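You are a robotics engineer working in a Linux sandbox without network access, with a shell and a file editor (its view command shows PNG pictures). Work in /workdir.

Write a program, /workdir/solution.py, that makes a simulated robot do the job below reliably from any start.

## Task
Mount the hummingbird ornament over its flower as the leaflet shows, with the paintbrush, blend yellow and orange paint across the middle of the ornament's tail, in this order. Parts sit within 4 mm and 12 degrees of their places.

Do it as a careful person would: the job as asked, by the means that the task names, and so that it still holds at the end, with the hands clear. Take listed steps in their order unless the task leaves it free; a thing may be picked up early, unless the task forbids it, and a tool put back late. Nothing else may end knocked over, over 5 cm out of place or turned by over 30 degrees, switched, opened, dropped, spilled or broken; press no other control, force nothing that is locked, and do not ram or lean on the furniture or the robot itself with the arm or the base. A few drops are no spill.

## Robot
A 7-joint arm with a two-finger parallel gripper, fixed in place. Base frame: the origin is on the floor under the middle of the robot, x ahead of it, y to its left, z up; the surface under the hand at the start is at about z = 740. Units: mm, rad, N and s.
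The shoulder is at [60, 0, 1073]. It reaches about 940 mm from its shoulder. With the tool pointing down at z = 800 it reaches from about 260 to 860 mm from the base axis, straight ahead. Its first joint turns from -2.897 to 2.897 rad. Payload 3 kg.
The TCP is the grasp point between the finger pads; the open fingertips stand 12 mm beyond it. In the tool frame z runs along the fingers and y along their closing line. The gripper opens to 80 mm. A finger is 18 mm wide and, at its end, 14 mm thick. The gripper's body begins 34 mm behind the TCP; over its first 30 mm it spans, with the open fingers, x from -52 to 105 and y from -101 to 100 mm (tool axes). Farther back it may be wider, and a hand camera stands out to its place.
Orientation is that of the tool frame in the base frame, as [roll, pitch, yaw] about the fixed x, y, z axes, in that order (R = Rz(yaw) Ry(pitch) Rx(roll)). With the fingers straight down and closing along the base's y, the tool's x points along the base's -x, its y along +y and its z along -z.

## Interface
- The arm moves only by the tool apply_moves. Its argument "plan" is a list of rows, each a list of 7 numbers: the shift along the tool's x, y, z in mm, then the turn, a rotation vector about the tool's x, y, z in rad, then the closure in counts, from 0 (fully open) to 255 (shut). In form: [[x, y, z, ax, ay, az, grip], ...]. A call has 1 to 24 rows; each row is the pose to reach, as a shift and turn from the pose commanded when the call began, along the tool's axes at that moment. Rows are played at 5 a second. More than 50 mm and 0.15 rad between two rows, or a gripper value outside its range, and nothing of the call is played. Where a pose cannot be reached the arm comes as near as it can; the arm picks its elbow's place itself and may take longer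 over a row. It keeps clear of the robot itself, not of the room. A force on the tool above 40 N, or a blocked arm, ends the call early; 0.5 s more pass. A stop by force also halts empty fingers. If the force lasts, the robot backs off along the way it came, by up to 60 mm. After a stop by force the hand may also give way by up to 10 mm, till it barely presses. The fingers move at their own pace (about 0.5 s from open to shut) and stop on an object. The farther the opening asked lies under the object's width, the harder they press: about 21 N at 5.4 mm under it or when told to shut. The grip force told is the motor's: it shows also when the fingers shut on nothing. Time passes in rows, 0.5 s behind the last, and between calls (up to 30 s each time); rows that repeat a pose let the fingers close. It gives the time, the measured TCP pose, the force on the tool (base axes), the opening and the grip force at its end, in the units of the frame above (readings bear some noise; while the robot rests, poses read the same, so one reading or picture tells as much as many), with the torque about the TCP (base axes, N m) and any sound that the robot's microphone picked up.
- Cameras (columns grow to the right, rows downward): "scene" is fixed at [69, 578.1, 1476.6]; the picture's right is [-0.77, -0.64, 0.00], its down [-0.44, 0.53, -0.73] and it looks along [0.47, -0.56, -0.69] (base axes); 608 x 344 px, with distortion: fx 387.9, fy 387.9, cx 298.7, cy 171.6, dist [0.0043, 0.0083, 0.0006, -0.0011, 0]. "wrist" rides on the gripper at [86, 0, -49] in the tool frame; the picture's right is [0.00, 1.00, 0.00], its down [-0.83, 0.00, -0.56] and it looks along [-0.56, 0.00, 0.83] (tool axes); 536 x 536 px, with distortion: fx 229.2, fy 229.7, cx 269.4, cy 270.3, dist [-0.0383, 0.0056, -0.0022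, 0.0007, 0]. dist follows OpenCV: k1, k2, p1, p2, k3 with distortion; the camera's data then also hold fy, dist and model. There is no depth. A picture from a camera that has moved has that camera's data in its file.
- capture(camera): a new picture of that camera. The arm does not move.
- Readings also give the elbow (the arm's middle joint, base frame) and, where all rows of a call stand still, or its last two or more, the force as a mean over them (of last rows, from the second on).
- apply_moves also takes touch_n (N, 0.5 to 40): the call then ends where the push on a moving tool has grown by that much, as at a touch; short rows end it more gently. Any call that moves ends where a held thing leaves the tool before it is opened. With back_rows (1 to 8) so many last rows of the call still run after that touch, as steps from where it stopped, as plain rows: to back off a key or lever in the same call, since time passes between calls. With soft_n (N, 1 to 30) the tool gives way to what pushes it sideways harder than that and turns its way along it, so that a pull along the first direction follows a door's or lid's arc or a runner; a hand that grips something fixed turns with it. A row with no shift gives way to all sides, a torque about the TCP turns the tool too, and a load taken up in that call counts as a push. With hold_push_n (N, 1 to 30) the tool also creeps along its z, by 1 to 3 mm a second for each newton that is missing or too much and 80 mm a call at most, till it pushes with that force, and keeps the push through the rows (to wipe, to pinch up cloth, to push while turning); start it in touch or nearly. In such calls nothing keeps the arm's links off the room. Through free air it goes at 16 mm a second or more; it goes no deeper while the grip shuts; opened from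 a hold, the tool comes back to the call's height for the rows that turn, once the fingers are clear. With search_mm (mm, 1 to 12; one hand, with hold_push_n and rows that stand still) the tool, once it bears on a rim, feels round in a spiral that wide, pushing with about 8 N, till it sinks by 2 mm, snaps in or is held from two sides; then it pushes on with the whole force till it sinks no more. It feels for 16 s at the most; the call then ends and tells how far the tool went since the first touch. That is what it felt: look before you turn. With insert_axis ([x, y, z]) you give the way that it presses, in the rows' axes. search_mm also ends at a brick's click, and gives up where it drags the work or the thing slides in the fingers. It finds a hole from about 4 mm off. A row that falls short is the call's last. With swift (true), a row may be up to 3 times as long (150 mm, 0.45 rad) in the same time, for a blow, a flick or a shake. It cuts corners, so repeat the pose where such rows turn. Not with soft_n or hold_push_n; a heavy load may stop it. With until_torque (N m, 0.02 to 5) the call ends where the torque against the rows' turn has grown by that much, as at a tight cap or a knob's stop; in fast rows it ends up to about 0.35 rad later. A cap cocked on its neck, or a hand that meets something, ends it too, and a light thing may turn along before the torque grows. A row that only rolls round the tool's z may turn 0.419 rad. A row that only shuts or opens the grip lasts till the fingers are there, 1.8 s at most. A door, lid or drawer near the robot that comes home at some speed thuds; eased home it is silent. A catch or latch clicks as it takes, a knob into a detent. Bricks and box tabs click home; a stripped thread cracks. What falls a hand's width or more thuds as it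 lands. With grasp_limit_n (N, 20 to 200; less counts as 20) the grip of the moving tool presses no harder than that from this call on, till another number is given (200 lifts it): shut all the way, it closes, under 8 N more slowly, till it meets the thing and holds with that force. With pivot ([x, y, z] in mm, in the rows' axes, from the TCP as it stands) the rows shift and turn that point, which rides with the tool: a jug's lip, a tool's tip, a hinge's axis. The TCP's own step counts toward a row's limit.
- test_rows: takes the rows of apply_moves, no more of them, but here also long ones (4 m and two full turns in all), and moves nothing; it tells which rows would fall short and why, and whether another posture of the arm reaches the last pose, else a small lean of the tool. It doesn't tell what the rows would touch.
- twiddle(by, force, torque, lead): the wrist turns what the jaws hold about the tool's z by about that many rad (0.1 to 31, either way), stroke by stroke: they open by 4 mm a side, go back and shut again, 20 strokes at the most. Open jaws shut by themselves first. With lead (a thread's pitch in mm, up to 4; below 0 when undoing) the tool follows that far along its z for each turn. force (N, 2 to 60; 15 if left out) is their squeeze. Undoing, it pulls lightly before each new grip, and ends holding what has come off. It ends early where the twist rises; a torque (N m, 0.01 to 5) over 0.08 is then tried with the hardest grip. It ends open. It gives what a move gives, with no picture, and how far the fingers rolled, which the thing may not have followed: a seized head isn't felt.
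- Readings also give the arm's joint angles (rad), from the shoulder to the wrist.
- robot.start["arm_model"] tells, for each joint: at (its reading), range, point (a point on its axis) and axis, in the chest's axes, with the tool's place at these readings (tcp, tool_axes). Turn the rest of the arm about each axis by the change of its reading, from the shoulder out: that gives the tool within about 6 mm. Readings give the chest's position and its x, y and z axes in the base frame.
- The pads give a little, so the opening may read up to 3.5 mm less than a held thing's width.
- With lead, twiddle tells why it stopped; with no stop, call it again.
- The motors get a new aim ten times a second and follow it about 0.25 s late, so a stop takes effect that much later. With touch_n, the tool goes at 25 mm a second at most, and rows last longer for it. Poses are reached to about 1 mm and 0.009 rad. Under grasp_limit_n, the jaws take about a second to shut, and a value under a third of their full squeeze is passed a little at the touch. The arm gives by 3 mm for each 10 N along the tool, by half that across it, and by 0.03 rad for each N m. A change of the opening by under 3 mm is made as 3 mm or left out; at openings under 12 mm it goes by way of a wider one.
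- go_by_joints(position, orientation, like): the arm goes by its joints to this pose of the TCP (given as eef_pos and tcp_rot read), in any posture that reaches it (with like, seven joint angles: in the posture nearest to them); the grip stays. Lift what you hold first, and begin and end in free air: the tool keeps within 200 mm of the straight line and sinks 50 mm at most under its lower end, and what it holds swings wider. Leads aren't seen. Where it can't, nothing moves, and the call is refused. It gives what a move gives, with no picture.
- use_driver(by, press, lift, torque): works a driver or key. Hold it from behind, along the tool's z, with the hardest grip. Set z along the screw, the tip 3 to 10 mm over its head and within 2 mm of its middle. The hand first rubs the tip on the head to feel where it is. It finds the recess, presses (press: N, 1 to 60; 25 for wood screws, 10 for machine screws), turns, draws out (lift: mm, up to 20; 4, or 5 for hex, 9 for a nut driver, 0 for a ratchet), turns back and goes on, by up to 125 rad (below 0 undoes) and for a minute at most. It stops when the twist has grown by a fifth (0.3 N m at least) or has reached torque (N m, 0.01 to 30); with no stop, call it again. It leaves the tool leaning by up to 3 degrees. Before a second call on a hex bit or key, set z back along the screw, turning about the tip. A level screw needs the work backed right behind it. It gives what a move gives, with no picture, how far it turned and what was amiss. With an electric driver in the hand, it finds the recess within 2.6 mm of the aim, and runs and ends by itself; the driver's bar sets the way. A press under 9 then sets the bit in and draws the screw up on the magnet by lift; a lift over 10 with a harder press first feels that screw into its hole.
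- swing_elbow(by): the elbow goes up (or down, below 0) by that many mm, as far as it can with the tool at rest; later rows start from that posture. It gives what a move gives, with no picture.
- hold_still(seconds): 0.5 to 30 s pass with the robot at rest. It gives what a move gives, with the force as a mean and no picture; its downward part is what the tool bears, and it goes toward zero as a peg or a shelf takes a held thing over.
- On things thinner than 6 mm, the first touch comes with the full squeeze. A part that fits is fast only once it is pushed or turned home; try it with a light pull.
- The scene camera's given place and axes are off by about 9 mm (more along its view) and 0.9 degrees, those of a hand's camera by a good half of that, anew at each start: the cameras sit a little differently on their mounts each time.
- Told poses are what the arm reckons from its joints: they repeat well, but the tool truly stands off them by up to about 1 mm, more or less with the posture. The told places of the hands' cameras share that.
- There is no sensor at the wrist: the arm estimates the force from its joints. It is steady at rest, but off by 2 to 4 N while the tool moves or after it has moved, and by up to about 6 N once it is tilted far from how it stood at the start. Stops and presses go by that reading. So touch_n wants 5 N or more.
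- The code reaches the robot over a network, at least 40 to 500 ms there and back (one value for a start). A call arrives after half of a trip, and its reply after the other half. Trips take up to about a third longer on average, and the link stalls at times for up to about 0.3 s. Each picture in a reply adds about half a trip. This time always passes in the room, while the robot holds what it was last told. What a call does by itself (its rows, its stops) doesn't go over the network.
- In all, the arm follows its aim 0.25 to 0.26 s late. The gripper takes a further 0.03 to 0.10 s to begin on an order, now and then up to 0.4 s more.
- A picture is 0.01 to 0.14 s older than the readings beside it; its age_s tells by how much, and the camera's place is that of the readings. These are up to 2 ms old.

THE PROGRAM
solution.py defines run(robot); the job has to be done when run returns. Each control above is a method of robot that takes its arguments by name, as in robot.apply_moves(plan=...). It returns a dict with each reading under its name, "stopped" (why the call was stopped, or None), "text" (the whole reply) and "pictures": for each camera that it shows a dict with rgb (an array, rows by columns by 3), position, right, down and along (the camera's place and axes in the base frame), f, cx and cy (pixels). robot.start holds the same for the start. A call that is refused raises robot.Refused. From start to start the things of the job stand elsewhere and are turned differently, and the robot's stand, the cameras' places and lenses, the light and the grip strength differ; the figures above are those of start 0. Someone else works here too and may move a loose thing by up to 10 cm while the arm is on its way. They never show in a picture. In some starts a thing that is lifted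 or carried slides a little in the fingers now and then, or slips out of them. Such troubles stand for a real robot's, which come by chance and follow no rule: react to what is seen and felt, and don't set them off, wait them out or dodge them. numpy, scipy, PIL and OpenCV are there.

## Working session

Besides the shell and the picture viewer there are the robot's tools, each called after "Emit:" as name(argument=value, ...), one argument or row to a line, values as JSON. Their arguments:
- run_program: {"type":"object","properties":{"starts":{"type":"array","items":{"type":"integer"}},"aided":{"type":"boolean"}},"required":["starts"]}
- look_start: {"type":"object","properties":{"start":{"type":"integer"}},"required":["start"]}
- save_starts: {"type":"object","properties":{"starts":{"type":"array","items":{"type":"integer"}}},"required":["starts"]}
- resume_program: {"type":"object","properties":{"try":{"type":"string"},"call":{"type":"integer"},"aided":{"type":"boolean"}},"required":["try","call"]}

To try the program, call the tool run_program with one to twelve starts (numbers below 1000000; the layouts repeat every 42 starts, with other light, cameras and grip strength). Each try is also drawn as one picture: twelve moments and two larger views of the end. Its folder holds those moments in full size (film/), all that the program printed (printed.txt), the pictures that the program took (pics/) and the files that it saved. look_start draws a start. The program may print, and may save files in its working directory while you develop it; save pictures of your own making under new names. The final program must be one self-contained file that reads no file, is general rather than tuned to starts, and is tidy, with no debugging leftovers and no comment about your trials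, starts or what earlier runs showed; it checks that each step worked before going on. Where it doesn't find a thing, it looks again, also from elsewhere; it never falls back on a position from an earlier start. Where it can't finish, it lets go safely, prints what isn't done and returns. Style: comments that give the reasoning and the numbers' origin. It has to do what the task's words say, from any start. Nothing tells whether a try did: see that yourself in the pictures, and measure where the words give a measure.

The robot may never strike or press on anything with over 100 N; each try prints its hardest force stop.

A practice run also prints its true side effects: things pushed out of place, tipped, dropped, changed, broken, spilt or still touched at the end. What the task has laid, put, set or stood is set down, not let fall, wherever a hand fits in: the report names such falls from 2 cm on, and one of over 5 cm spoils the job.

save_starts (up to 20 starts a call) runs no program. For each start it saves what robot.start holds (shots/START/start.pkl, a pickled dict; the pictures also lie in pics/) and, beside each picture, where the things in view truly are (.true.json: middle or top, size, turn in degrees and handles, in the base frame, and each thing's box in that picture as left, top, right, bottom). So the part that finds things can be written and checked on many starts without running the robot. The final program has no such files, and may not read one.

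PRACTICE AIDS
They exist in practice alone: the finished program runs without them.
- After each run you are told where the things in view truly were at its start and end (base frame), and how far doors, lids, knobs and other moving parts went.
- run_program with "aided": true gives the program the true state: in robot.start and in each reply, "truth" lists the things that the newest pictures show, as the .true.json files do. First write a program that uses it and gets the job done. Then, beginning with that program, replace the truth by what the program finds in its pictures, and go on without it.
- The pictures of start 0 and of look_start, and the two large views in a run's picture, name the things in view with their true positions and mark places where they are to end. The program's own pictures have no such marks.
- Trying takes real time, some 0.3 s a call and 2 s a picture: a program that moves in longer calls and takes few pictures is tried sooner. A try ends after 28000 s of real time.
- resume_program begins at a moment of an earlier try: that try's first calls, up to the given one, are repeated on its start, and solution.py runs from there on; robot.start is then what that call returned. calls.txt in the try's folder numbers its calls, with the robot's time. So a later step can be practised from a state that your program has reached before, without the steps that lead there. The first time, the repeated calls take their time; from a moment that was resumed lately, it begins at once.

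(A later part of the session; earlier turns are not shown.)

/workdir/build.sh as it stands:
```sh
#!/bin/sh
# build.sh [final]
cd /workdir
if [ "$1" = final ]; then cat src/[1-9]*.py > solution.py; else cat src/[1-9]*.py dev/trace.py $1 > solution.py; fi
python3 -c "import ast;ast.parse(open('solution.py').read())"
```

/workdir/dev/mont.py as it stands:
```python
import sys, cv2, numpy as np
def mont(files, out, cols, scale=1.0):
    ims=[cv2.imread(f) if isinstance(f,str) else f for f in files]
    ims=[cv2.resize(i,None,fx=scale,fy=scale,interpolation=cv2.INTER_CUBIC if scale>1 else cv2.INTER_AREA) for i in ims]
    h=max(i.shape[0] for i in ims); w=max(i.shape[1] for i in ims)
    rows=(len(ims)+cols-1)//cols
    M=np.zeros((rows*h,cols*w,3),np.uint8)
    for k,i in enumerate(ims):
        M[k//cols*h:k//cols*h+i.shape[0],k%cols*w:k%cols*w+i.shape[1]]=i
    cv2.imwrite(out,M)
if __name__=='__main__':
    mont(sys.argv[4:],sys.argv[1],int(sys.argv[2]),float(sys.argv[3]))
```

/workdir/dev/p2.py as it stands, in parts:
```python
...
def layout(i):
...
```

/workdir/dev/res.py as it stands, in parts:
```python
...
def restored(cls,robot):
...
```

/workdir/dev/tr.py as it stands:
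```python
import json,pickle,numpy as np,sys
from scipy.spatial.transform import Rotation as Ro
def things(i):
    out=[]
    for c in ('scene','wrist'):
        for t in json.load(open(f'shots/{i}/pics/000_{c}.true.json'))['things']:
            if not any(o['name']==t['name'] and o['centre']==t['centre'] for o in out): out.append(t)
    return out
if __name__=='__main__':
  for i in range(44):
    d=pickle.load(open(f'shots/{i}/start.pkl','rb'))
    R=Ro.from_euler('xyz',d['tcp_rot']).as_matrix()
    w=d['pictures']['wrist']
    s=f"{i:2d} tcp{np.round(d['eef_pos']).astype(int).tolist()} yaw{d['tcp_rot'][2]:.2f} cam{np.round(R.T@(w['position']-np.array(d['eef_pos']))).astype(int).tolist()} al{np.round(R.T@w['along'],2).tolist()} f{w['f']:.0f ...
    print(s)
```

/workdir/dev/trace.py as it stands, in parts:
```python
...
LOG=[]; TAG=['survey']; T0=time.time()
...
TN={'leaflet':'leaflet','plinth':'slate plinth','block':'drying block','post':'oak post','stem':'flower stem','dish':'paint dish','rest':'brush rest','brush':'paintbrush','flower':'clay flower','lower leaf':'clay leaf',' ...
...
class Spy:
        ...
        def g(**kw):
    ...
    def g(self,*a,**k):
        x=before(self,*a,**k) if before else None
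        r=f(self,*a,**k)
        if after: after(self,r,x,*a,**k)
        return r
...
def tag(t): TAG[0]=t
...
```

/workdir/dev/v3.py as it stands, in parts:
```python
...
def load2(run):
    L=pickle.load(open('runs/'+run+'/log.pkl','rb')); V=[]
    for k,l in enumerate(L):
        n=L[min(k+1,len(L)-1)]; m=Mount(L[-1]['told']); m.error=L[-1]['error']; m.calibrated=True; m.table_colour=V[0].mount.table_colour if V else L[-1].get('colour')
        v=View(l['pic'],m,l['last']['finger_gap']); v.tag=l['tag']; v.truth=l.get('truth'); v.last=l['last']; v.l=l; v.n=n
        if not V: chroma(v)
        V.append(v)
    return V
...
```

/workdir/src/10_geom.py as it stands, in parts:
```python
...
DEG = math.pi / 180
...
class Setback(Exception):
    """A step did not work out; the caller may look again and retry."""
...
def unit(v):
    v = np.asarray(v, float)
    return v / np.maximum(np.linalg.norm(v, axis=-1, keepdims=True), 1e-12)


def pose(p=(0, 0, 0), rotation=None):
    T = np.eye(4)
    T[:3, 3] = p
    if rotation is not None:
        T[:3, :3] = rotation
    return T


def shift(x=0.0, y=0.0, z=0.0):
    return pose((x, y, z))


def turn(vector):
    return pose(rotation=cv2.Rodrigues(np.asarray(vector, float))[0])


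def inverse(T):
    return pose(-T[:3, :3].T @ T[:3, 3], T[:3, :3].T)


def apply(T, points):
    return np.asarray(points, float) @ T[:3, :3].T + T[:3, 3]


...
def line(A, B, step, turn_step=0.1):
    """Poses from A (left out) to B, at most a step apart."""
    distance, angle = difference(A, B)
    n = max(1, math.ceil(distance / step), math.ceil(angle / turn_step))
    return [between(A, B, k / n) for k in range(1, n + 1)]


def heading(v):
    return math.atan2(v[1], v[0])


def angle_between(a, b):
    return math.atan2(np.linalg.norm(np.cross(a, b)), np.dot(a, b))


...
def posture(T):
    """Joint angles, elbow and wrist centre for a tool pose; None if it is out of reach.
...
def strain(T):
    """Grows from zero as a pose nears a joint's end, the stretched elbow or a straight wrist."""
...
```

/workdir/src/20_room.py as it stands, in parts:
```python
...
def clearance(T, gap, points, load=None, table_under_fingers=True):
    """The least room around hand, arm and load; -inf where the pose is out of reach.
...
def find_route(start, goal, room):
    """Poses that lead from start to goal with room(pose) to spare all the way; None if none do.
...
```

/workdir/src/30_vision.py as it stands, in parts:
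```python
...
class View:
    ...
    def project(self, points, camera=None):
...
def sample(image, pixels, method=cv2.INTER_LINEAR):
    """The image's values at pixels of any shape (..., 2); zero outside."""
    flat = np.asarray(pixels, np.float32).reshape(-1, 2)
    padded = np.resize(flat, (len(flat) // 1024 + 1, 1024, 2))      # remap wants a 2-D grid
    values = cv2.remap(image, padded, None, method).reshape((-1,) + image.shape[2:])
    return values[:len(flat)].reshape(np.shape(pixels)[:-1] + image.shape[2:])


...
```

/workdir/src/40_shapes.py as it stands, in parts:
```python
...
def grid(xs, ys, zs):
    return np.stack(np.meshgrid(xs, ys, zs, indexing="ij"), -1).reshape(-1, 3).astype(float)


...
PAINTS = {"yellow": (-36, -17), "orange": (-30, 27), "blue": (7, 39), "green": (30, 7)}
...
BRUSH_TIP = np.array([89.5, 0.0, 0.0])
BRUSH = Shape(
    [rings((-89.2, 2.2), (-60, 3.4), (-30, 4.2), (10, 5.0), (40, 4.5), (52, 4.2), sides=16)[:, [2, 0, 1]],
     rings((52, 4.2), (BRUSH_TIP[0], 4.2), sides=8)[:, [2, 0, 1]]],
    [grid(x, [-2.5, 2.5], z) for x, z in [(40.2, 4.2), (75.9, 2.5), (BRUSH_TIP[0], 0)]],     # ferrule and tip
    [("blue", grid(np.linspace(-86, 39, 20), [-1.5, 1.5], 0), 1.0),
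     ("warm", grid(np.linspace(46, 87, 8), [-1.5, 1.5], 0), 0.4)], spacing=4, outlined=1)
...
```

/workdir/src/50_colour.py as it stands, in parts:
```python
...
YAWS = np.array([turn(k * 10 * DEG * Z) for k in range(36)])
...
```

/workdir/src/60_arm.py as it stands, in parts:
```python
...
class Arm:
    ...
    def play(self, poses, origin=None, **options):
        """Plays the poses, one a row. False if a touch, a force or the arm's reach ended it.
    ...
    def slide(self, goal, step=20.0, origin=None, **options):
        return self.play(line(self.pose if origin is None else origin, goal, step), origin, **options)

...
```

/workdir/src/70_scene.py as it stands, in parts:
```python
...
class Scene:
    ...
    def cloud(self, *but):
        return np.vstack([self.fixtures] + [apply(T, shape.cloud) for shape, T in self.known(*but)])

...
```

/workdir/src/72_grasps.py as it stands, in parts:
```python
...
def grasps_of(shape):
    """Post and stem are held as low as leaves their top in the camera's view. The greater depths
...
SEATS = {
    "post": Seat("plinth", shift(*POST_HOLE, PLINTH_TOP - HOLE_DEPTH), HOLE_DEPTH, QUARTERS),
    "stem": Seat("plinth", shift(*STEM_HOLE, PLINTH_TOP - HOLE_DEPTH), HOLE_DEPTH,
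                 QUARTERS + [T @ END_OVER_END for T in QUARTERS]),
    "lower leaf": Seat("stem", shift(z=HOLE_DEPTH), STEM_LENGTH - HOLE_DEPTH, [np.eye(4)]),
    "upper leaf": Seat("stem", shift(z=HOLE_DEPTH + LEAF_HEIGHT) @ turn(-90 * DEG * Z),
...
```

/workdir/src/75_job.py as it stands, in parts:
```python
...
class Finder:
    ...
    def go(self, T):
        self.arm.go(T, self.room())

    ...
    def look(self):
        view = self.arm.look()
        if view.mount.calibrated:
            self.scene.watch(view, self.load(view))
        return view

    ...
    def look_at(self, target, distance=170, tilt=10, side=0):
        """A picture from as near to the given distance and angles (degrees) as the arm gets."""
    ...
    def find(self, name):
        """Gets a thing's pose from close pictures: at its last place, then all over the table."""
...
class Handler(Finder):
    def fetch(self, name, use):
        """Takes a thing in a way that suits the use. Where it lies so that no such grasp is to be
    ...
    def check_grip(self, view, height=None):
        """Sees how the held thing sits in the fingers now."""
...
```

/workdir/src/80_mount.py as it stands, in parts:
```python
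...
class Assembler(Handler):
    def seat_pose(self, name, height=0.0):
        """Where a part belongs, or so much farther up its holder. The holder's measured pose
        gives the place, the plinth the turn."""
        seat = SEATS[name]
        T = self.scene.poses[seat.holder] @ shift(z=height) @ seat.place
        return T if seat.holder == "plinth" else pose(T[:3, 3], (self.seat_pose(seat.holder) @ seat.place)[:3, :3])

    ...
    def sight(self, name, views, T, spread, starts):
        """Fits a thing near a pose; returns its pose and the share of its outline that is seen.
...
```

```bash
cd /workdir && cat dev/v3.py dev/v4.py; ls runs/013*/ | head -30; grep -v "^    #" runs/013*/printed.txt | tail -80
```

```text
exec(open('/workdir/dev/ld.py').read())
# v3 run idx,idx,... [radius scale cols]: logged pictures with the overlay of what the program believed just after each
def load2(run):
    L=pickle.load(open('runs/'+run+'/log.pkl','rb')); V=[]
    for k,l in enumerate(L):
        n=L[min(k+1,len(L)-1)]; m=Mount(L[-1]['told']); m.error=L[-1]['error']; m.calibrated=True; m.table_colour=V[0].mount.table_colour if V else L[-1].get('colour')
        v=View(l['pic'],m,l['last']['finger_gap']); v.tag=l['tag']; v.truth=l.get('truth'); v.last=l['last']; v.l=l; v.n=n
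        if not V: chroma(v)
        V.append(v)
    return V
if __name__=='__main__':
    V=load2(sys.argv[1]); ims=[]; r=int(sys.argv[3]) if len(sys.argv)>3 else 200; s=float(sys.argv[4]) if len(sys.argv)>4 else 1.2
    for k in sys.argv[2].split(','):
        raw=k.endswith('r'); k=int(k.rstrip('r')); v=V[k]
        n=v.n if v.n['held']==v.l['held'] else v.l
        items=[(SHAPES[a],T) for a,T in n['poses'].items() if a!='leaflet' and apply(inverse(v.camera),T[:3,3])[2]>30]
        if n['held']: items=[(SHAPES[n['held']],v.tool@n['grip'])]+items
        ims.append(draw(v,[] if raw else items,c=(268,int(sys.argv[6]) if len(sys.argv)>6 else 300),r=r,s=s,txt=f'{k} {v.tag}'))
    mont(ims,'dev/a.png',int(sys.argv[5]) if len(sys.argv)>5 else 3,1)
# v4 RUN idx,.. name x,y,z [radius scale cols]: crops about a point of a thing
__name__='x'
exec(open('/workdir/dev/v3.py').read())
V=load2(sys.argv[1]); name=sys.argv[3]; p=np.array(eval(sys.argv[4]),float); r=int(sys.argv[5]); s=float(sys.argv[6]); ims=[]
for k in sys.argv[2].split(','):
    raw=k.endswith('r'); k=int(k.rstrip('r')); v=V[k]; T=v.n['poses'].get(name,v.l['poses'].get(name))
    if T is None: T=v.tool@v.n['grip']
    ims.append(draw(v,[] if raw else [(SHAPES[name],T)],c=v.project(apply(T,p)),r=r,s=s,txt=f'{k} {v.tag}'))
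mont(ims,'dev/a.png',int(sys.argv[7]),1)
calls.txt
film
film.png
log.pkl
pics
printed.txt
solution.py
bird 0.6881179897575376 [-34.83, 5.38, 76.79] [-0.5, -1.0, 0.6] [([628.0, 41.0, 849.0], -91.0, 0, [816.0, 882.0])]
found brush p3 [610.0, -209.0, 754.0] tilt 1 truth d[-0.4, 1.0, 0.7] yaw-146.0 tilt2 z[747.0, 760.0]
found dish p4 [589.0, -167.0, 744.0] tilt 0 truth d[1.4, 0.9, -0.5] yaw4.0 tilt0 z[740.0, 749.0]
brush [609.56, -208.97, 753.73] [-1.6, -0.5, -146.5]
Grasp(tool=array([[ 1.,  0.,  0., 10.],
       [ 0., -1.,  0.,  0.],
       [ 0.,  0., -1., 10.],
       [ 0.,  0.,  0.,  1.]]), width=10, opening=20, cost=np.float64(0.47500000000000003))
  take brush #11 at [10.0, 0.0, 10.0] z [0.0, 0.0, -1.0] y [0.0, -1.0, 0.0]
    grip p7 [0.91, 0.51, -1.16] [-0.4, 2.3, -0.1] truth d[-1.5, 0.7, 1.4] yaw-147.0 tilt2 z[789.0, 802.0]
azimuths [(np.float64(0.37), 0), (np.float64(0.75), 15), (np.float64(1.25), 30), (np.float64(0.65), 195), (np.float64(0.39), 210), (np.float64(0.31), 225), (np.float64(0.25), 240), (np.float64(0.21), 255), (np.float64(0.17), 270), (np.float64(0.17), 285), (np.float64(0.18), 300), (np.float64(0.19), 315), (np.float64(0.21), 330), (np.float64(0.22), 345)]
h 20 8 [-1.8 -0.6  2.1] [([555.0, -126.0, 828.0], -90.0, 53, [754.0, 903.0])] 
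h 10 9 [-1.4 -1.6  0.5] [([555.0, -126.0, 820.0], -91.0, 52, [746.0, 894.0])] 
h 7 10 [-2.2 -3.2  1.2] [([555.0, -126.0, 816.0], -89.0, 52, [742.0, 890.0])] 
h 5.5 11 [-1.2 -2.   2.2] [([555.0, -126.0, 814.0], -90.0, 53, [739.0, 888.0])] 
h 4 12 [-1.1 -1.6  2.5] [([555.0, -126.0, 813.0], -90.0, 53, [739.0, 887.0])] 
h 2.5 13 [-0.8 -1.8  2.7] [([555.0, -126.0, 812.0], -90.0, 52, [738.0, 885.0])] 4.712, -2.094]|chest position: [0.1, 0.2, 1073.0]|chest axes: [[1.0, 0.0, 0.0], [0.0, 1.0, 0.0], [0.0, 0.0, 1.0]]|stops so far: 1, the hardest at 65 N
h 20 14 [-1.3 -1.7  0.4] [([554.0, -126.0, 828.0], -90.0, 52, [755.0, 902.0])] 
    grip p14 [0.07, 0.09, -0.25] [-0.0, 0.9, -0.0] truth d[-0.2, -1.1, 0.1] yaw-90.0 tilt52 z[755.0, 902.0]
azimuths [(np.float64(0.1), 0), (np.float64(0.11), 15), (np.float64(0.46), 30), (np.float64(1.2), 210), (np.float64(0.36), 225), (np.float64(0.26), 240), (np.float64(0.2), 255), (np.float64(0.15), 270), (np.float64(0.11), 285), (np.float64(0.09), 300), (np.float64(0.09), 315), (np.float64(0.09), 330), (np.float64(0.1), 345)]
    grip p15 [0.28, -0.07, 0.21] [0.1, 1.0, 0.1] truth d[1.2, -0.6, -0.7] yaw-61.0 tilt52 z[887.0, 1035.0]
h 8 16 [-1.4  0.   1.1] [([597.0, 127.0, 930.0], -60.0, 54, [855.0, 1005.0])] [([628.0, 41.0, 849.0], -91.0, 0, [816.0, 882.0])]
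h 5 18 [-2.5 -0.5  0.5] [([597.0, 127.0, 927.0], -60.0, 54, [852.0, 1003.0])] [([628.0, 41.0, 849.0], -91.0, 0, [816.0, 882.0])]
h 3 20 [-3.2 -0.5  1.5] [([597.0, 128.0, 926.0], -60.0, 54, [851.0, 1001.0])] [([628.0, 42.0, 849.0], -91.0, 1, [815.0, 883.0])]
h 1.5 22 [-1.7 -0.8  2.8] [([597.0, 128.0, 925.0], -60.0, 54, [850.0, 1000.0])] [([628.0, 43.0, 850.0], -91.0, 2, [814.0, 885.0])]
h 0 24 [-0.9 -1.2  2.6] [([597.0, 128.0, 923.0], -60.0, 53, [849.0, 997.0])] [([629.0, 43.0, 850.0], -91.0, 3, [814.0, 886.0])]
h -1.5 26 [-1.  -1.2  3.8] [([597.0, 127.0, 921.0], -60.0, 51, [848.0, 993.0])] [([629.0, 43.0, 850.0], -91.0, 3, [813.0, 886.0])]
    grip p27 [-0.33, 0.06, -0.38] [-0.0, 1.9, -0.2] truth d[1.0, -0.9, -0.7] yaw-60.0 tilt51 z[873.0, 1019.0]
pictures 28 real 192 robot 388.7
```

```bash
cd /workdir && python3 dev/v3.py 013_start0 8r,13r,14r,15,17r,23r,25r,26r,27r 110 2.2 3 225 && cp dev/a.png dev/b.png; ls start0/pics; cat start0/pics/*true* 2>/dev/null | head -50
```

```text
000_scene.json
000_scene.png
000_wrist.json
000_wrist.png
```

View /workdir/dev/b.png

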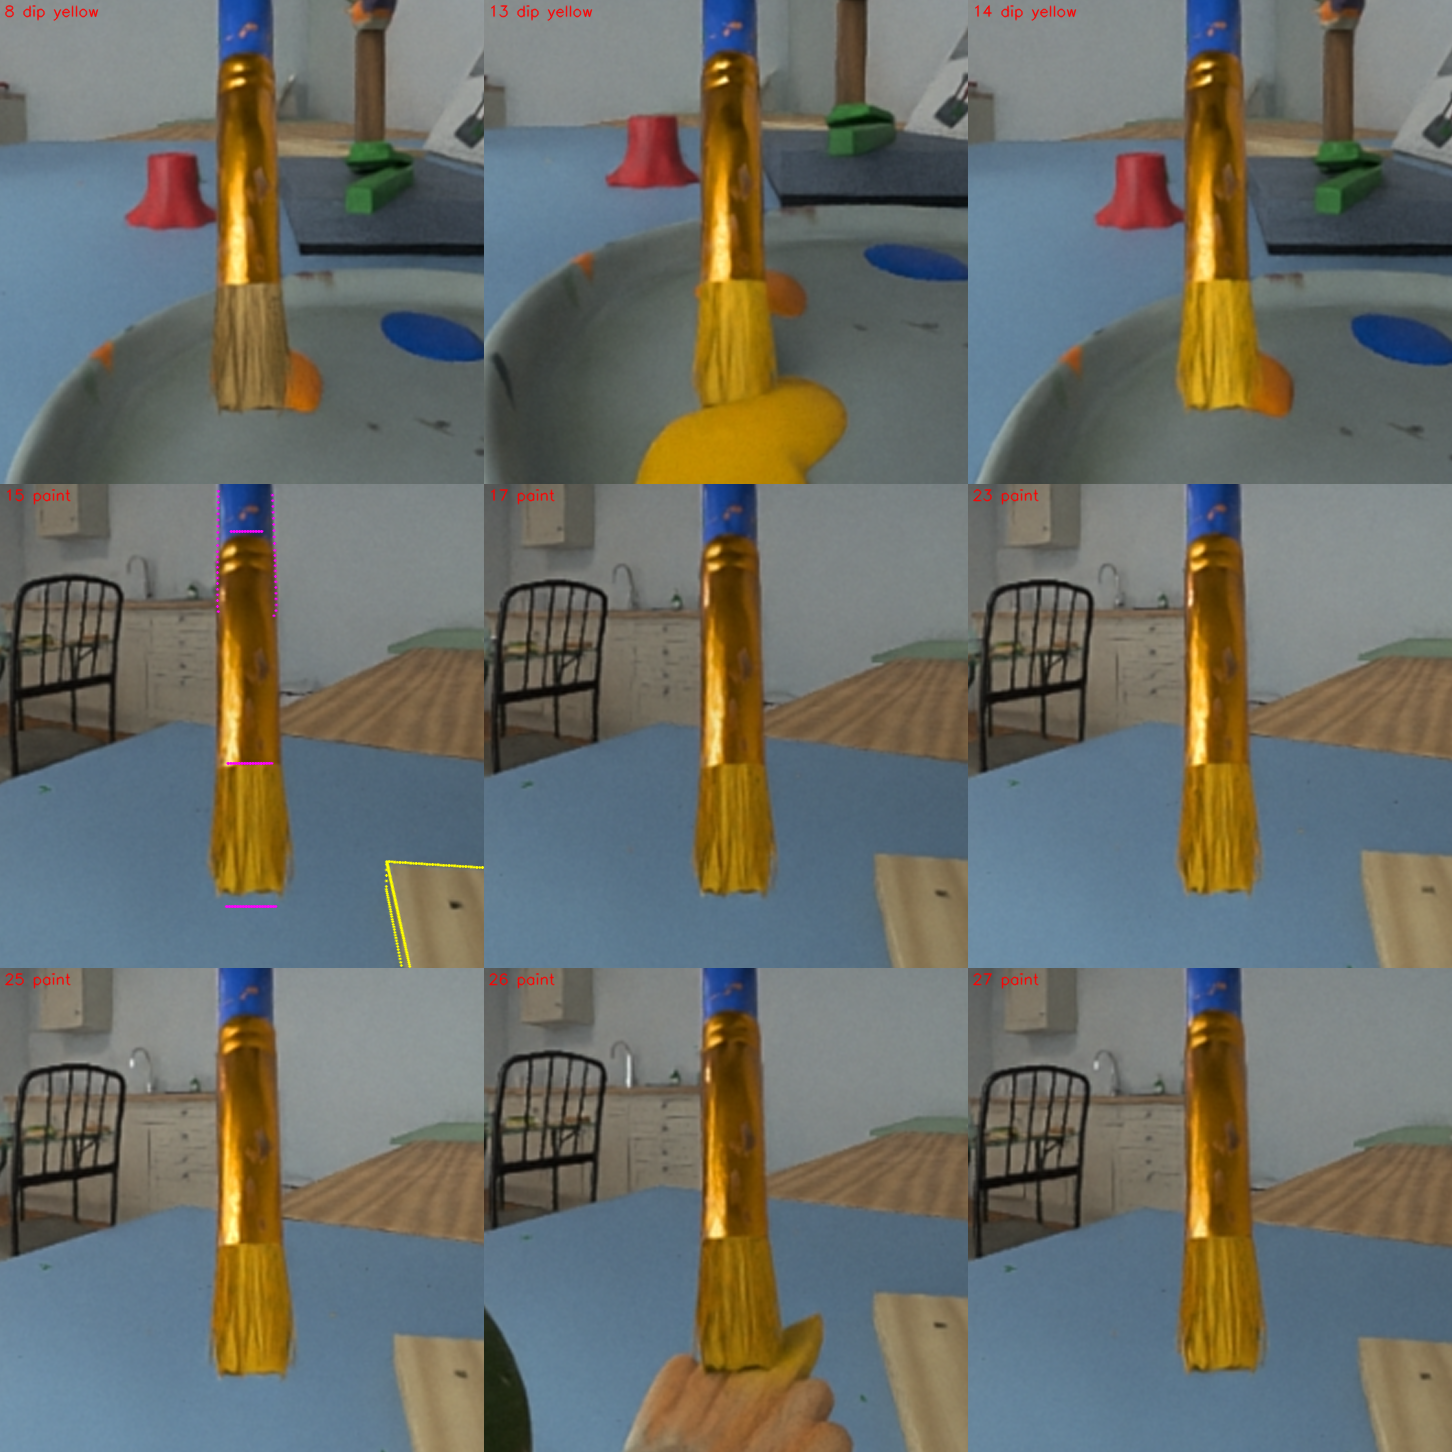

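View /workdir/start0/pics/000_scene.png

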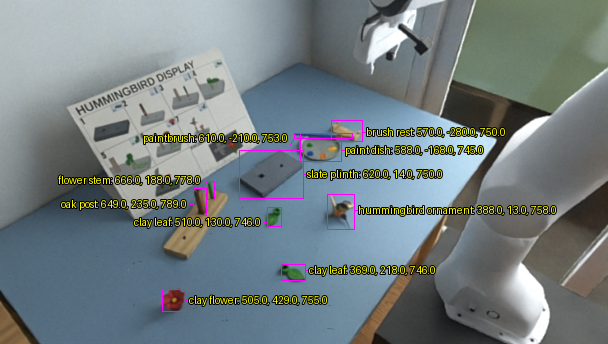

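```bash
cd /workdir && cat dev/ld.py | head -60; cat dev/p2.py | head -40; cat > dev/t1.py <<'E'
# rectified tail: t1.py RUN idx,idx..
__name__='x'
exec(open('/workdir/dev/v3.py').read())
V=load2(sys.argv[1]); ims=[]
for k in map(int,sys.argv[2].split(',')):
    v=V[k]; T=v.n['poses']['bird']
    P=grid(np.arange(-42,-8,0.08),np.arange(-17,17,0.08),0); P[:,2]=36.3-(P[:,0]+25)*math.tan(18*DEG)
    im=sample(v.rgb,v.project(apply(T,P)),cv2.INTER_CUBIC).reshape(425,425,3).copy()
    for x in range(-40,-9,5):
        r=int((x+42)/0.08); cv2.line(im,(0,r),(14,r),(255,255,255),1); cv2.putText(im,str(x),(15,r+4),0,0.4,(255,255,255))
        for y in range(-15,16,5): cv2.circle(im,(int((y+17)/0.08),r),1,(255,255,255),-1)
    cv2.putText(im,f'{k} {v.tag}',(120,14),0,0.5,(255,0,0)); ims.append(im)
n=int(sys.argv[3]) if len(sys.argv)>3 else 3
while len(ims)%n: ims.append(0*ims[0])
cv2.imwrite('dev/a.png',np.vstack([np.hstack(ims[i:i+n]) for i in range(0,len(ims),n)])[...,::-1])
E
python3 dev/t1.py 013_start0 0,1,26
```

```text
import sys,pickle,glob,re,time,json
sys.path.insert(0,'/workdir/dev')
from mont import mont
for f in sorted(glob.glob('/workdir/src/[1-8]*.py')): exec(compile(open(f).read(),f,'exec'))
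np.set_printoptions(precision=2,suppress=True,linewidth=170)
def tcp(last): return pose(last['eef_pos'],Rotation.from_euler('xyz',last['tcp_rot']).as_matrix())
def loadlog(path):
    L=pickle.load(open(path+'/log.pkl','rb'))
    m=Mount(pose((86,0,-49),Rotation.from_euler('xyz',[-34.2,0,90],degrees=True).as_matrix()))
    V=[]
    for l in L:
        v=View(l['pic'],m,l['last']['finger_gap']); v.tag=l['tag']; v.truth=l.get('truth'); v.last=l['last']; V.append(v)
    return V
def truthof(V,name):
    for v in V:
        for t in v.truth or []:
            if t['name']==name: return t
def tpose(t): return shift(t['centre'][0],t['centre'][1],t['foot_top_z'][0])@turn(t['yaw']*DEG*Z)
def draw(v,items,c=None,r=90,s=3,txt=''):
    if c is None: c=v.project(apply(items[0][1],items[0][0].middle))
    x0,y0=int(c[0]-r),int(c[1]-r)
    im=cv2.warpAffine(np.ascontiguousarray(v.rgb[...,::-1]),np.float32([[s,0,-x0*s],[0,s,-y0*s]]),(int(2*r*s),)*2,flags=cv2.INTER_CUBIC)
    for k,(sh,T) in enumerate(items):
        p,n=outline(v,sh,T,spacing=2.5)
        for u in v.project(apply(T,p)): cv2.circle(im,(int(round((u[0]-x0)*s*8)),int(round((u[1]-y0)*s*8))),6,[(255,0,255),(0,255,255),(255,255,0),(0,0,255)][k%4],-1,cv2.LINE_AA,3)
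    im=np.ascontiguousarray(im[::-1,::-1]); cv2.putText(im,txt,(4,16),0,0.5,(0,0,255),1,cv2.LINE_AA)
    return im
def calrun(run,verbose=True):
    V=loadlog('runs/'+run); m=V[0].mount
    S=np.array([inverse(tcp(v.last))@v.told for v in V]); m.told=pose(S[:,:3,3].mean(0),Rotation.from_matrix(S[:,:3,:3]).mean().as_matrix())
    T0=tpose(truthof(V,'slate plinth'))
    P=[v for v in V if v.tag=='plinth']+[v for v in V if v.tag=='survey' and (sample(v.unhidden(),v.project(apply(T0,PLINTH.corners)))>0.9).all()]
    T,s=calibrate(P,PLINTH,T0); m.calibrated=True
    if verbose: print(run,len(P),round(s,2),m.error[:3,3],rotvec(m.error)/DEG,(inverse(T0)@T)[:3,3],rotvec(inverse(T0)@T)/DEG)
    return V
def shapefit(make,p0,groups,spread,reaches=(5,4,4,3,3,2,2,2),prior=3.0,pervw=0.3):
    """make(p)->(pieces,marks); groups: list of [views,T]"""
    p=np.array(p0,float); NP=len(p); spread=np.array(spread,float)
    def flat(p):
        pc,mk=make(p); return [np.asarray(a,float) for a in list(pc)+list(mk)],len(pc)
    allv=[(v,g) for g,(vs,_) in enumerate(groups) for v in vs]; Ts=[T for _,T in groups]; E=np.zeros((len(allv),3))
    for reach in reaches:
        base,npc=flat(p); D=[flat(p+1e-3*e)[0] for e in np.eye(NP)]
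        MS=[np.concatenate([b[:,:,None]]+[((d[k]-b)/1e-3)[:,:,None] for d in D],2) for k,b in enumerate(base)]
        n=NP+6*len(groups)+3*len(allv); H=np.zeros((n,n)); gr=np.zeros(n); R=[]
        for k,(v,g) in enumerate(allv):
            T=shift(*E[k])@Ts[g]
            rims=[rim(v.project(apply(T,m[:,:,0])),m.reshape(len(m),-1),1.5) for m in MS]
            own=np.concatenate([np.full(len(r[0]),j) for j,r in enumerate(rims)]); M=np.vstack([r[0] for r in rims]).reshape(-1,3,NP+1); N=np.vstack([r[1] for r in rims])
            px=v.project(apply(T,M[:,:,0])); o=px+1.5*N; keep=sample(v.unhidden(),px)>0.99
            for j,(_,_,(s,f)) in enumerate(rims[:npc]): keep&=(own==j)|(own>=npc)|((o@s.T-f).max(1)>0)
            M,N,px=M[keep],N[keep],px[keep]; off,ok=find_edges(v,px,N,reach); M,N,px,off=M[ok],N[ok],px[ok],off[ok]
            P=M[:,:,0]; J3=np.stack([((v.project(apply(T,P+1e-3*e))-px)*N).sum(1)/1e-3 for e in np.eye(3)],1)
            J=np.zeros((len(P),n)); J[:,:NP]=np.einsum('ni,nij->nj',J3,M[:,:,1:]); J[:,NP+6*g:NP+6*g+6]=np.c_[J3,np.cross(P,J3)]
            o=NP+6*len(groups)+3*k; J[:,o:o+3]=J3@T[:3,:3].T
            w=1/(1+(off/(0.25*reach))**2); H+=(J.T*w)@J; gr+=(J.T*w)@off; R.append(off)
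        pr=np.r_[np.full(NP,1/prior**2),np.tile(1/np.maximum(spread,1e-5)**2,len(groups)),np.full(3*len(allv),1/pervw**2*4)]
        cur=np.r_[p-p0,np.zeros(6*len(groups)),E.ravel()]
        d=np.linalg.solve(H+np.diag(pr),gr-pr*cur); p+=d[:NP]
        for g in range(len(groups)): Ts[g]=Ts[g]@twist(d[NP+6*g:])
# planning on the true layouts
__name__='x'
exec(open('/workdir/dev/v3.py').read()); exec(open('/workdir/dev/d1.py').read())
from tr import things
L=pickle.load(open('runs/011_start0/log.pkl','rb')); B=L[43]['poses']['bird']; B0=inverse(shift(388,13,740)@turn(173*DEG*Z))@B
def layout(i):
    th=things(i); S=Scene((69,578,1476)); leaves=[t for t in th if t['name']=='clay leaf']
    for n in SHAPES:
        ts=[t for t in th if t['name']==TN[n]]
        if n=='upper leaf': ts=ts[1:]
        if not ts: continue
        t=ts[0]; Y_=turn(t['yaw']*DEG*Z); c=np.array(t['centre'])
        if n=='bird' and t['tilt']>45 and c[2]<762: T=shift(c[0],c[1],740)@Y_@B0
        elif n=='bird':
            ax=rotvec(B0)*(1,1,0); T=shift(*c)@Y_@turn(unit(ax)*t['tilt']*DEG)@shift(*-BIRD.middle); T[2,3]+=max(0,740-apply(T,BIRD.corners)[:,2].min())
        elif n=='brush': T=shift(*c)@Y_
        else: T=shift(*c)@Y_@shift(*-SHAPES[n].middle); T[2,3]=744 if n in('post','stem') else 740
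        S.poses[n]=T
    S.table=ConvexHull(np.array([(-900,-900),(1000,-900),(1000,900),(-900,900)]))
    J=(Painter if 'Painter' in globals() else Assembler).__new__(Painter if 'Painter' in globals() else Assembler); J.scene=S; J.held=None
    return J
class Done(Exception): pass
if sys.argv[0].endswith('p2.py'):
  for i in eval(sys.argv[1]):
    J=layout(i); S=J.scene; out=[]; t0=time.time()
    if 'plinth' not in S.poses: print(i,'no plinth'); continue
    J.find=lambda n: None
    for name in SEATS:
        if name in S.poses:
            use=J.mounting_use(name); log=[]
            def take(n,g): log.append((g,S.poses[n],S.cloud(n))); J.held=n; out.append(f'[{n} {g.tool[:3,3].round().tolist()} w{g.width} sk{g.skew/DEG:.0f} {pose_cost(S.poses[n]@entry(g),g,S.cloud(n)):.1f}]') if g.cost>=1 or n!=name else 0
            def put(T): S.poses[J.held]=T; log.append(None)
            J.take,J.put_down=take,put
            try:
                J.fetch(name,use); g,T,pts=log[-1]; w=J.ways_in(name,g,pts)[0]
                out.append(f"{name[:5]} {'RE%d '%(len(log)//2) if len(log)>1 else ''}{g.cost:.1f}+{pose_cost(T@g.tool,g,pts):.1f}+{w[0]:.1f}"+(f" e{w[2]}{'x' if abs(g.tool[0,1])>.9 else 'y'}" if 'leaf' in name else ''))
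            except Setback as e: out.append(f'{name} FAIL {e}')
        else: out.append(name+' -')
        S.poses[name]=J.seat_pose(name); S.mounted.append(name)
    print(i,' | '.join(out),f'{time.time()-t0:.0f}s',flush=True)
```

View /workdir/dev/a.png

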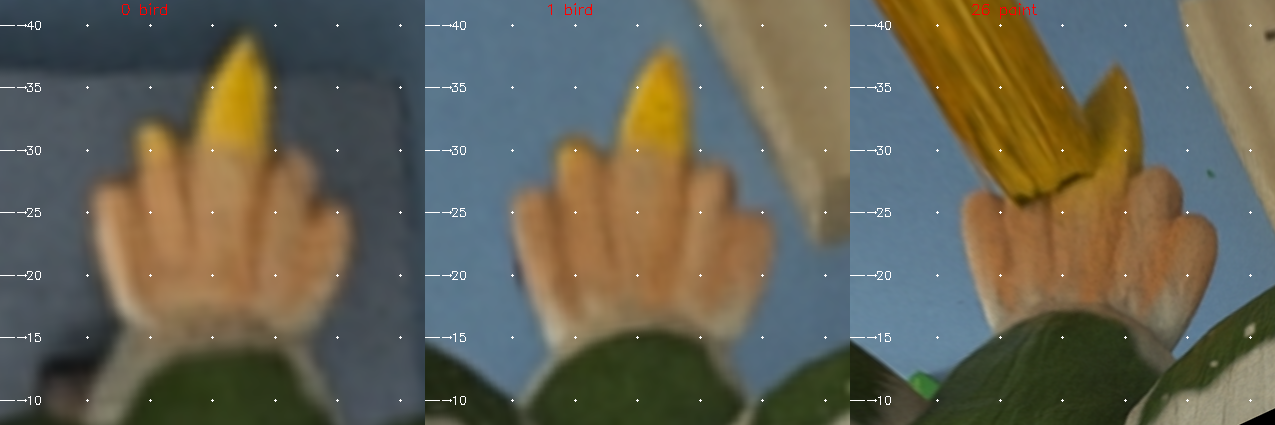

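```bash
cd /workdir && cat > dev/p6.py <<'E'
exec(open('/workdir/dev/p2.py').read())
G=grasps_of(BRUSH)[0]; G=min(grasps_of(BRUSH),key=lambda g:g.cost); grip=inverse(G.tool); print(G)
def at(tip,az,pitch): return shift(*tip)@turn(az*Z)@turn(pitch*Y)@shift(*-BRUSH_TIP)@inverse(grip)
for i in eval(sys.argv[1]):
    J=layout(i); S=J.scene
    if 'plinth' not in S.poses: continue
    for name in SEATS: S.poses[name]=J.seat_pose(name)
    pts=S.cloud('brush'); B=S.poses['bird']; tip=apply(B,(-24,0,39)); h=heading(B[:3,0])
    print(i,'tail',tip.round(),'yaw',round(h/DEG))
    for pitch in (25,35,45):
        s=''
        for a in range(0,360,15):
            T=at(tip,h+a*DEG,pitch*DEG); c=clearance(T,10,pts); st=strain(T)
            s+=' --- ' if st>=10 else f'{c:3.0f}{"!" if st>1.2 else ":" if st>0.6 else " "} '
        print('  ',pitch,s)
print('     ',''.join(f'{a:4d} ' for a in range(0,360,15)))
E
python3 dev/p6.py "[0,1,2,5,11,17,24,31,38,39,40]"
```

```text
Grasp(tool=array([[ 0.87,  0.  ,  0.5 ,  8.5 ],
       [ 0.  , -1.  ,  0.  ,  0.  ],
       [ 0.5 ,  0.  , -0.87,  2.6 ],
       [ 0.  ,  0.  ,  0.  ,  1.  ]]), width=10, opening=20, cost=np.float64(0.045), skew=0.0)
0 tail [627.  73. 856.] yaw -92
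   25  54   55   56   58   47   37   25   14   ---  ---  ---  13   25   16    5    4    4   11   23   34   46   56   54   54  
   35  55   56   57   55   45   34   24   14    8:  ---  ---  ---  26   21   15   15   15   17   24   34   45   55   55   55  
   45  56   57   53   53   44   34   26   21   20   ---  ---  ---  30:  29   26   26   26   26   29   36   45   47   47   49  
1 tail [465. 300. 856.] yaw -38
   25  54   55   56   58   47   37   25:  ---  ---   5    2   13   25   16    5    4    4   11   23   34   46   56   54   54  
   35  55   56   57   55   45   34   24   ---  ---  ---   8   15   26   21   15   15   15   17   24   34   45   55   55   55  
   45  56   57   53   53   44   34   26   ---  ---  ---  ---  22   30   29   26   26   26   26   29   36   45   47   47   49  
2 tail [462. 216. 856.] yaw 19
   25  54:  55:  ---  ---  47:  37   25   14    2    5    2   13   25   16    5    4    4   11   23   34   46   56   54   54: 
   35  55   56   57:  ---  ---  ---  24   14    8   10    8   15   26   21   15   15   15   17   24   34   45   55   55   55  
   45  56   57   53   ---  ---  ---  ---  21   20   20   20   22   30:  29:  26   26   26   26   29   36   45   47   47   49  
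5 tail [609. 114. 856.] yaw -97
   25  54   55   56   58   47   37   25   14    2   ---  ---  13:  25   16    5    4    4   11   23   34   46   56   54   54  
   35  55   56   57   55   45   34   24   14    8   ---  ---  ---  26:  21   15   15   15   17   24   34   45   55   55   55  
   45  56   57   53   53   44   34   26   21   20   20:  ---  ---  ---  29   26   26   26   26   29   36   45   47   47   49  
11 tail [390. 663. 856.] yaw -109
   25  ---  ---  ---  58   47   37   25   14    2    5    2   13   25   ---  ---  ---   4   11   23   34   46   ---  ---  --- 
   35  55   56   57   55   45   34   24   14    8   10    8   15   26   21:  ---  ---  15:  17   24   34   45   55   55   55  
   45  56   57   53   53   44   34   26   21   20   20   20   22   30   29:  ---  ---  ---  26   29   36   45   47   47   49  
17 tail [475. -83. 856.] yaw 148
   25  54   55   56   58   47   37   25   14    2    5    2   13:  25!  ---  ---  ---  ---  11:  23   34   46   56   54   54  
   35  55   56   57   55   45   34   24   14    8   10    8   15   26   21   15   ---  ---  ---  24:  34   45   55   55   55  
   45  56:  57:  53:  53:  44   34   26   21   20   20   20   22   30   29   26   26:  ---  ---  ---  36:  45   47   47   49  
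24 tail [404. 626. 856.] yaw 90
   25  ---  ---  56:  58   47   37   25   14    2    5    2:  13   25   16    5    4    4   11   23   34   46   56   54   54  
   35  ---  ---  ---  55   45   34   24   14    8   10    8   15   26   21   15   15   15   17   24   34   45   55   55   55  
   45  ---  ---  ---  ---  44   34   26   21   20   20   20   22   30   29   26   26   26   26   29   36   45   47   47   49  
31 tail [540. 153. 856.] yaw 14
   25  54   55:  ---  ---  47   37   25   14    2    5    2   13   25   16    5    4    4   11   23   34   46   56   54   54  
   35  55   56   ---  ---  ---  34:  24   14    8   10    8   15   26   21   15   15   15   17   24   34   45   55   55   55  
   45  56   57   53:  ---  ---  ---  26:  21   20   20   20   22   30   29   26   26   26   26   29   36   45   47   47   49  
38 tail [510. 359. 856.] yaw -151
   25  54   55   56   58   47   37   25   14    2    5    2   13   25   16   ---  ---  ---  11   23   34   46   56   54   54  
   35  55   56   57   55   45   34   24   14    8   10    8   15   26   21   15:  ---  ---  ---  24   34   45   55   55   55  
   45  56   57   53   53   44   34   26   21   20   20   20   22   30   29   26   ---  ---  ---  29:  36   45   47   47   49  
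39 tail [-39. 595. 856.] yaw -35
   25  54   55   56   58   47   37   25   14    2    5    2:  ---  ---  16    5    4    4   11   23   34   46   56   54   54  
   35  55   56   57   55   45   34   24   14    8   10    8   ---  ---  ---  15   15   15   17   24   34   45   55   55   55  
   45  56   57   53   53   44   34   26   21   20   20   20   ---  ---  ---  ---  26   26   26   29   36   45   47   47   49  
40 tail [632.  59. 856.] yaw 18
   25  54   ---  ---  58:  47   37   25   14    2    5    2   13   25   16    5    4    4   11   23   34   46   56   54   54  
   35  55   ---  ---  ---  45   34   24   14    8   10    8   15   26   21   15   15   15   17   24   34   45   55   55   55  
   45  56   57:  ---  ---  ---  34   26   21   20   20   20   22   30   29   26   26   26   26   29   36   45   47   47   49  
         0   15   30   45   60   75   90  105  120  135  150  165  180  195  210  225  240  255  270  285  300  315  330  345 
```

```bash
cd /workdir && cat > src/85_paint.py <<'E'


# ---------------------------------------------------------------------------------------------
# Painting. A brush stroke takes 1 to 2 N, less than the arm can feel. But at that force the brush
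# pivots between the pads, so it is pressed past the surface by more than any error, square to
# its length: its tip then stays put, and cannot press any harder.
# ---------------------------------------------------------------------------------------------

# Faces have z as their normal. That of the tail lies in its middle, with x towards the body.
TAIL_FACE = shift(-24, 0.5, 36) @ turn(18 * DEG * Y)
DISH_FLOOR = 3.0
BRISTLE_RADIUS = 4.2


class Painter(Assembler):
    def brush_at(self, face, attitude, point=(0, 0), depth=0.0):
        """The tool's pose with the bristles' lower edge on a point of a face, or pressed deeper."""
        axis, normal = attitude[:3, 0], face[:3, 2]
        tip = apply(face, (*point, 0)) + BRISTLE_RADIUS * unit(normal - (normal @ axis) * axis)
        return pose(tip) @ attitude @ shift(*-BRUSH_TIP - depth * Z) @ inverse(self.grip)

    def hover_over(self, face):
        """Takes the brush to above a face, slanted to it by about 40 degrees; returns its attitude."""
        room, joints, options = self.room(), posture(self.arm.pose), []
        for yaw, pitch in itertools.product(YAWS, (25, 35, 45, 55)):
            attitude = yaw @ turn(pitch * DEG * Y)
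            T = self.brush_at(face, attitude)
            spare = room(shift(z=15) @ T)
            if spare > 8 and room(shift(z=40) @ T) > 8:
                slant = angle_between(attitude[:3, 0], face[:3, 2]) - 90 * DEG
                way = 0.0 if joints is None else np.abs(posture(shift(z=15) @ T)[0] - joints[0]).max()
                options.append((strain(T) + 3 * abs(slant - 40 * DEG) + 0.1 * way + 2 / spare, attitude))
        for cost, attitude in sorted(options, key=lambda option: option[0]):
            goal = shift(z=40) @ self.brush_at(face, attitude)
            if cost < 10 and find_route(self.arm.pose, goal, room):
                self.go(goal)
                return attitude
        raise Setback("the brush cannot get there")

    def stroke(self, face, attitude, ends, depth):
        """One stroke between two points of a face. The brush is drawn, since pushed it would jam."""
        start, end = sorted(ends, key=lambda point: -apply(face, (*point, 0)) @ attitude[:3, 0])
        stops = [self.arm.pose] + [self.brush_at(face, attitude, point, down) for point, down in [
            (start, -7), (start, depth), (end, depth), (end, -7)]]
        way = [T for A, B, step in zip(stops, stops[1:], (6, 1.5, 1.5, 3)) for T in line(A, B, step)]
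        if not self.arm.play(way, touch_n=10):
            self.arm.slide(shift(z=20) @ self.arm.pose, 4)
            raise Setback("the brush met something")

    def note_pivot(self, depth):
        """The tip has been held back by this much."""
        lever = np.linalg.norm(apply(self.grip, BRUSH_TIP))
        self.grip = turn(depth / lever * Y) @ self.grip
E
cat > dev/x2.py <<'E'

def tr(name):
    return [(t['centre'],t['yaw'],t['tilt'],t['foot_top_z']) for t in LOG[-1]['truth'] if t['name']==TN[name]]
def peek(job,face,att,txt):
    T=job.brush_at(face,att); side=max((shift(z=12)@T@shift(y=s) for s in (18,-18)),key=job.room())
    job.arm.slide(shift(z=8)@job.arm.pose,4); job.arm.slide(side,6); v=job.look(); print(txt,'p',len(LOG)-1,'bird',tr('bird'),'brush',tr('brush')); return v
def _run(robot):
    job=restored(Painter,robot); s=job.scene; arm=job.arm
    tag('bird'); tail=apply(s.poses['bird'],(-15,0,36))
    vs=[job.look_at(tail,130,t,a) for t,a in [(10,0),(45,90)]]
    T,q=job.sight('bird',vs,job.seat_pose('bird'),(0.7,0.7,1.5,0.04,0.04,0.12),[0.1*np.eye(6)[5]]); s.poses['bird']=T; print(tr('bird'))
    job.find('dish'); job.fetch('brush',lambda g:0.0)
    for colour,strokes in [('blue',[([(-3,-5),(3,-5)],1.0),([(-3,-5),(3,-5)],3.0),([(0,5),(0,5)],3.7)]),('yellow',[([(-3,-3),(3,-3)],3.0),([(-3,3),(3,3)],3.7),([(0,-7),(0,7)],4.4)])]:
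        tag('dip '+colour); face=s.poses['dish']@shift(*PAINTS[colour],DISH_FLOOR)
        att=job.hover_over(face); print('attitude',att[:3,0]); job.check_grip(job.look())
        job.stroke(face,att,[(-2,0),(2,0)],1.5); arm.slide(shift(z=20)@arm.pose,6)
        job.check_grip(job.look())
        tag('paint '+colour); face=s.poses['bird']@TAIL_FACE
        att=job.hover_over(face); print('attitude',att[:3,0],'bird x',face[:3,0]); job.check_grip(job.look())
        peek(job,face,att,'before')
        for ends,depth in strokes:
            job.stroke(face,att,ends,depth); v=peek(job,face,att,f'{ends} {depth}'); g=job.grip; job.check_grip(v); job.grip=g
        job.note_pivot(depth-1); job.check_grip(v)
    arm.slide(shift(z=30)@arm.pose,6)
    job.look_at(tail+20*X,110,10)
E
python3 dev/res.py 014_start0 308 && ./build.sh "dev/state.py dev/x2.py"
```

```text
state of call 308 held None mounted ['post', 'stem', 'lower leaf', 'upper leaf', 'flower', 'bird']
```

Emit:
resume_program(
  try="014_start0",
  call=308,
  aided=true,
)

```text
start 0: the program ran to its end; ended at 791 s after 73 calls; force stops 0; side effects: none; picture: runs/016_start0/film.png
truly, at the start (base frame, mm): slate plinth middle [620.0, 14.0, 750.0], turned -92.0 degrees; oak post middle [649.0, 235.0, 789.0], turned -70.0 degrees; flower stem middle [666.0, 188.0, 778.0], turned -70.0 degrees; clay leaf middle [510.0, 130.0, 746.0], turned 104.0 degrees; clay leaf middle [369.0, 218.0, 746.0], turned -167.0 degrees; clay flower middle [505.0, 429.0, 755.0], turned 115.0 degrees; hummingbird ornament middle [388.0, 13.0, 758.0], turned 173.0 degrees; paintbrush middle [610.0, -210.0, 753.0], turned -146.0 degrees; paint dish middle [588.0, -168.0, 745.0], turned 4.0 degrees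; brush rest middle [570.0, -280.0, 750.0], turned 0.0 degrees
truly, at the end (base frame, mm): slate plinth middle [620.0, 14.0, 750.0], turned -92.0 degrees; oak post middle [626.0, 48.0, 789.0], turned -92.0 degrees; clay leaf middle [590.0, -15.0, 778.0], turned 174.0 degrees; clay leaf middle [610.0, -38.0, 766.0], turned -92.0 degrees; clay flower middle [610.0, -17.0, 815.0], turned -8.0 degrees; hummingbird ornament middle [628.0, 40.0, 849.0], turned -92.0 degrees; paintbrush middle [688.0, 69.0, 904.0], turned -174.0 degrees; leaflet middle [848.0, 136.0, 873.0], turned -93.0 degrees; drying block middle [640.0, 258.0, 749.0], turned -70.0 degrees; paint dish middle [587.0, -168.0, 745.0], turned 5.0 degrees; brush rest middle [570.0, -280.0, 750.0], turned 0.0 degrees

    grip p10 q0.91 [0.2, -1.3] 0.5 truth d[-0.4, 0.8, 0.2] yaw-80.0 tilt44 z[768.0, 900.0] 
attitude [ 0.7  -0.12 -0.71] bird x [-0.04 -0.95 -0.3 ]
    grip p11 q0.93 [-1.0, -0.3] -0.2 truth d[-0.4, 0.4, 0.4] yaw-11.0 tilt45 z[892.0, 1026.0] 
before p 12 bird [([628.0, 40.0, 849.0], -92.0, 0, [816.0, 882.0])] brush [([571.0, 100.0, 930.0], -10.0, 45, [863.0, 996.0])]
[(-3, -5), (3, -5)] 1.0 p 13 bird [([628.0, 40.0, 849.0], -92.0, 0, [816.0, 882.0])] brush [([570.0, 101.0, 930.0], -10.0, 45, [864.0, 997.0])]
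    grip p13 q0.91 [-0.1, -0.1] -0.2 truth d[0.1, 0.1, 0.8] yaw-10.0 tilt45 z[864.0, 997.0] 
[(-3, -5), (3, -5)] 3.0 p 14 bird [([628.0, 40.0, 849.0], -92.0, 0, [816.0, 883.0])] brush [([571.0, 102.0, 929.0], -10.0, 45, [863.0, 996.0])]
    grip p14 q0.87 [-0.1, -0.1] 0.1 truth d[-0.1, 0.1, 0.7] yaw-10.0 tilt45 z[863.0, 996.0] 
[(0, 5), (0, 5)] 3.7 p 15 bird [([628.0, 40.0, 849.0], -92.0, 0, [816.0, 883.0])] brush [([571.0, 101.0, 929.0], -10.0, 45, [863.0, 996.0])]
    grip p15 q0.88 [-0.1, -0.2] -0.2 truth d[0.1, 0.8, 1.0] yaw-10.0 tilt45 z[863.0, 996.0] 
    grip p15 q0.91 [-0.0, 0.0] -1.7 truth d[-0.0, 0.8, 0.7] yaw-10.0 tilt45 z[863.0, 996.0] 
attitude [ 0.66 -0.24 -0.71]
    grip p16 q0.90 [-0.0, -0.1] -0.2 truth d[0.1, 0.5, 0.8] yaw-20.0 tilt45 z[780.0, 914.0] 
    grip p17 q0.92 [-0.0, -0.2] -0.4 truth d[0.2, 0.7, 1.0] yaw-20.0 tilt45 z[768.0, 901.0] 
attitude [ 0.7  -0.12 -0.71] bird x [-0.04 -0.95 -0.3 ]
    grip p18 q0.64 [0.8, -7.0] -6.1 truth d[6.3, -0.4, 6.5] yaw-10.0 tilt45 z[890.0, 1023.0] 
before p 19 bird [([628.0, 40.0, 849.0], -92.0, 0, [816.0, 883.0])] brush [([559.0, 66.0, 923.0], -10.0, 38, [864.0, 983.0])]
[(-3, -3), (3, -3)] 3.0 p 20 bird [([628.0, 40.0, 849.0], -92.0, 0, [816.0, 883.0])] brush [([559.0, 66.0, 923.0], -10.0, 38, [864.0, 983.0])]
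    grip p20 q0.68 [-0.0, -0.1] -0.2 truth d[5.9, -0.5, 7.6] yaw-10.0 tilt38 z[864.0, 983.0] 
[(-3, 3), (3, 3)] 3.7 p 21 bird [([628.0, 40.0, 849.0], -92.0, 0, [816.0, 883.0])] brush [([559.0, 66.0, 924.0], -10.0, 38, [864.0, 983.0])]
    grip p21 q0.71 [-1.2, -3.2] -2.8 truth d[8.3, -0.7, 9.6] yaw-10.0 tilt38 z[864.0, 983.0] 
[(0, -7), (0, 7)] 4.4 p 22 bird [([628.0, 40.0, 849.0], -92.0, 0, [816.0, 883.0])] brush [([558.0, 67.0, 923.0], -10.0, 38, [864.0, 983.0])]
    grip p22 q0.72 [-1.2, -3.2] -2.8 truth d[8.2, -0.9, 10.3] yaw-10.0 tilt38 z[864.0, 983.0] 
    grip p22 q0.72 [-1.2, -3.2] -5.3 truth d[8.2, -0.9, 10.3] yaw-10.0 tilt38 z[864.0, 983.0] 
pictures 24 real 1032 robot 791.0
```

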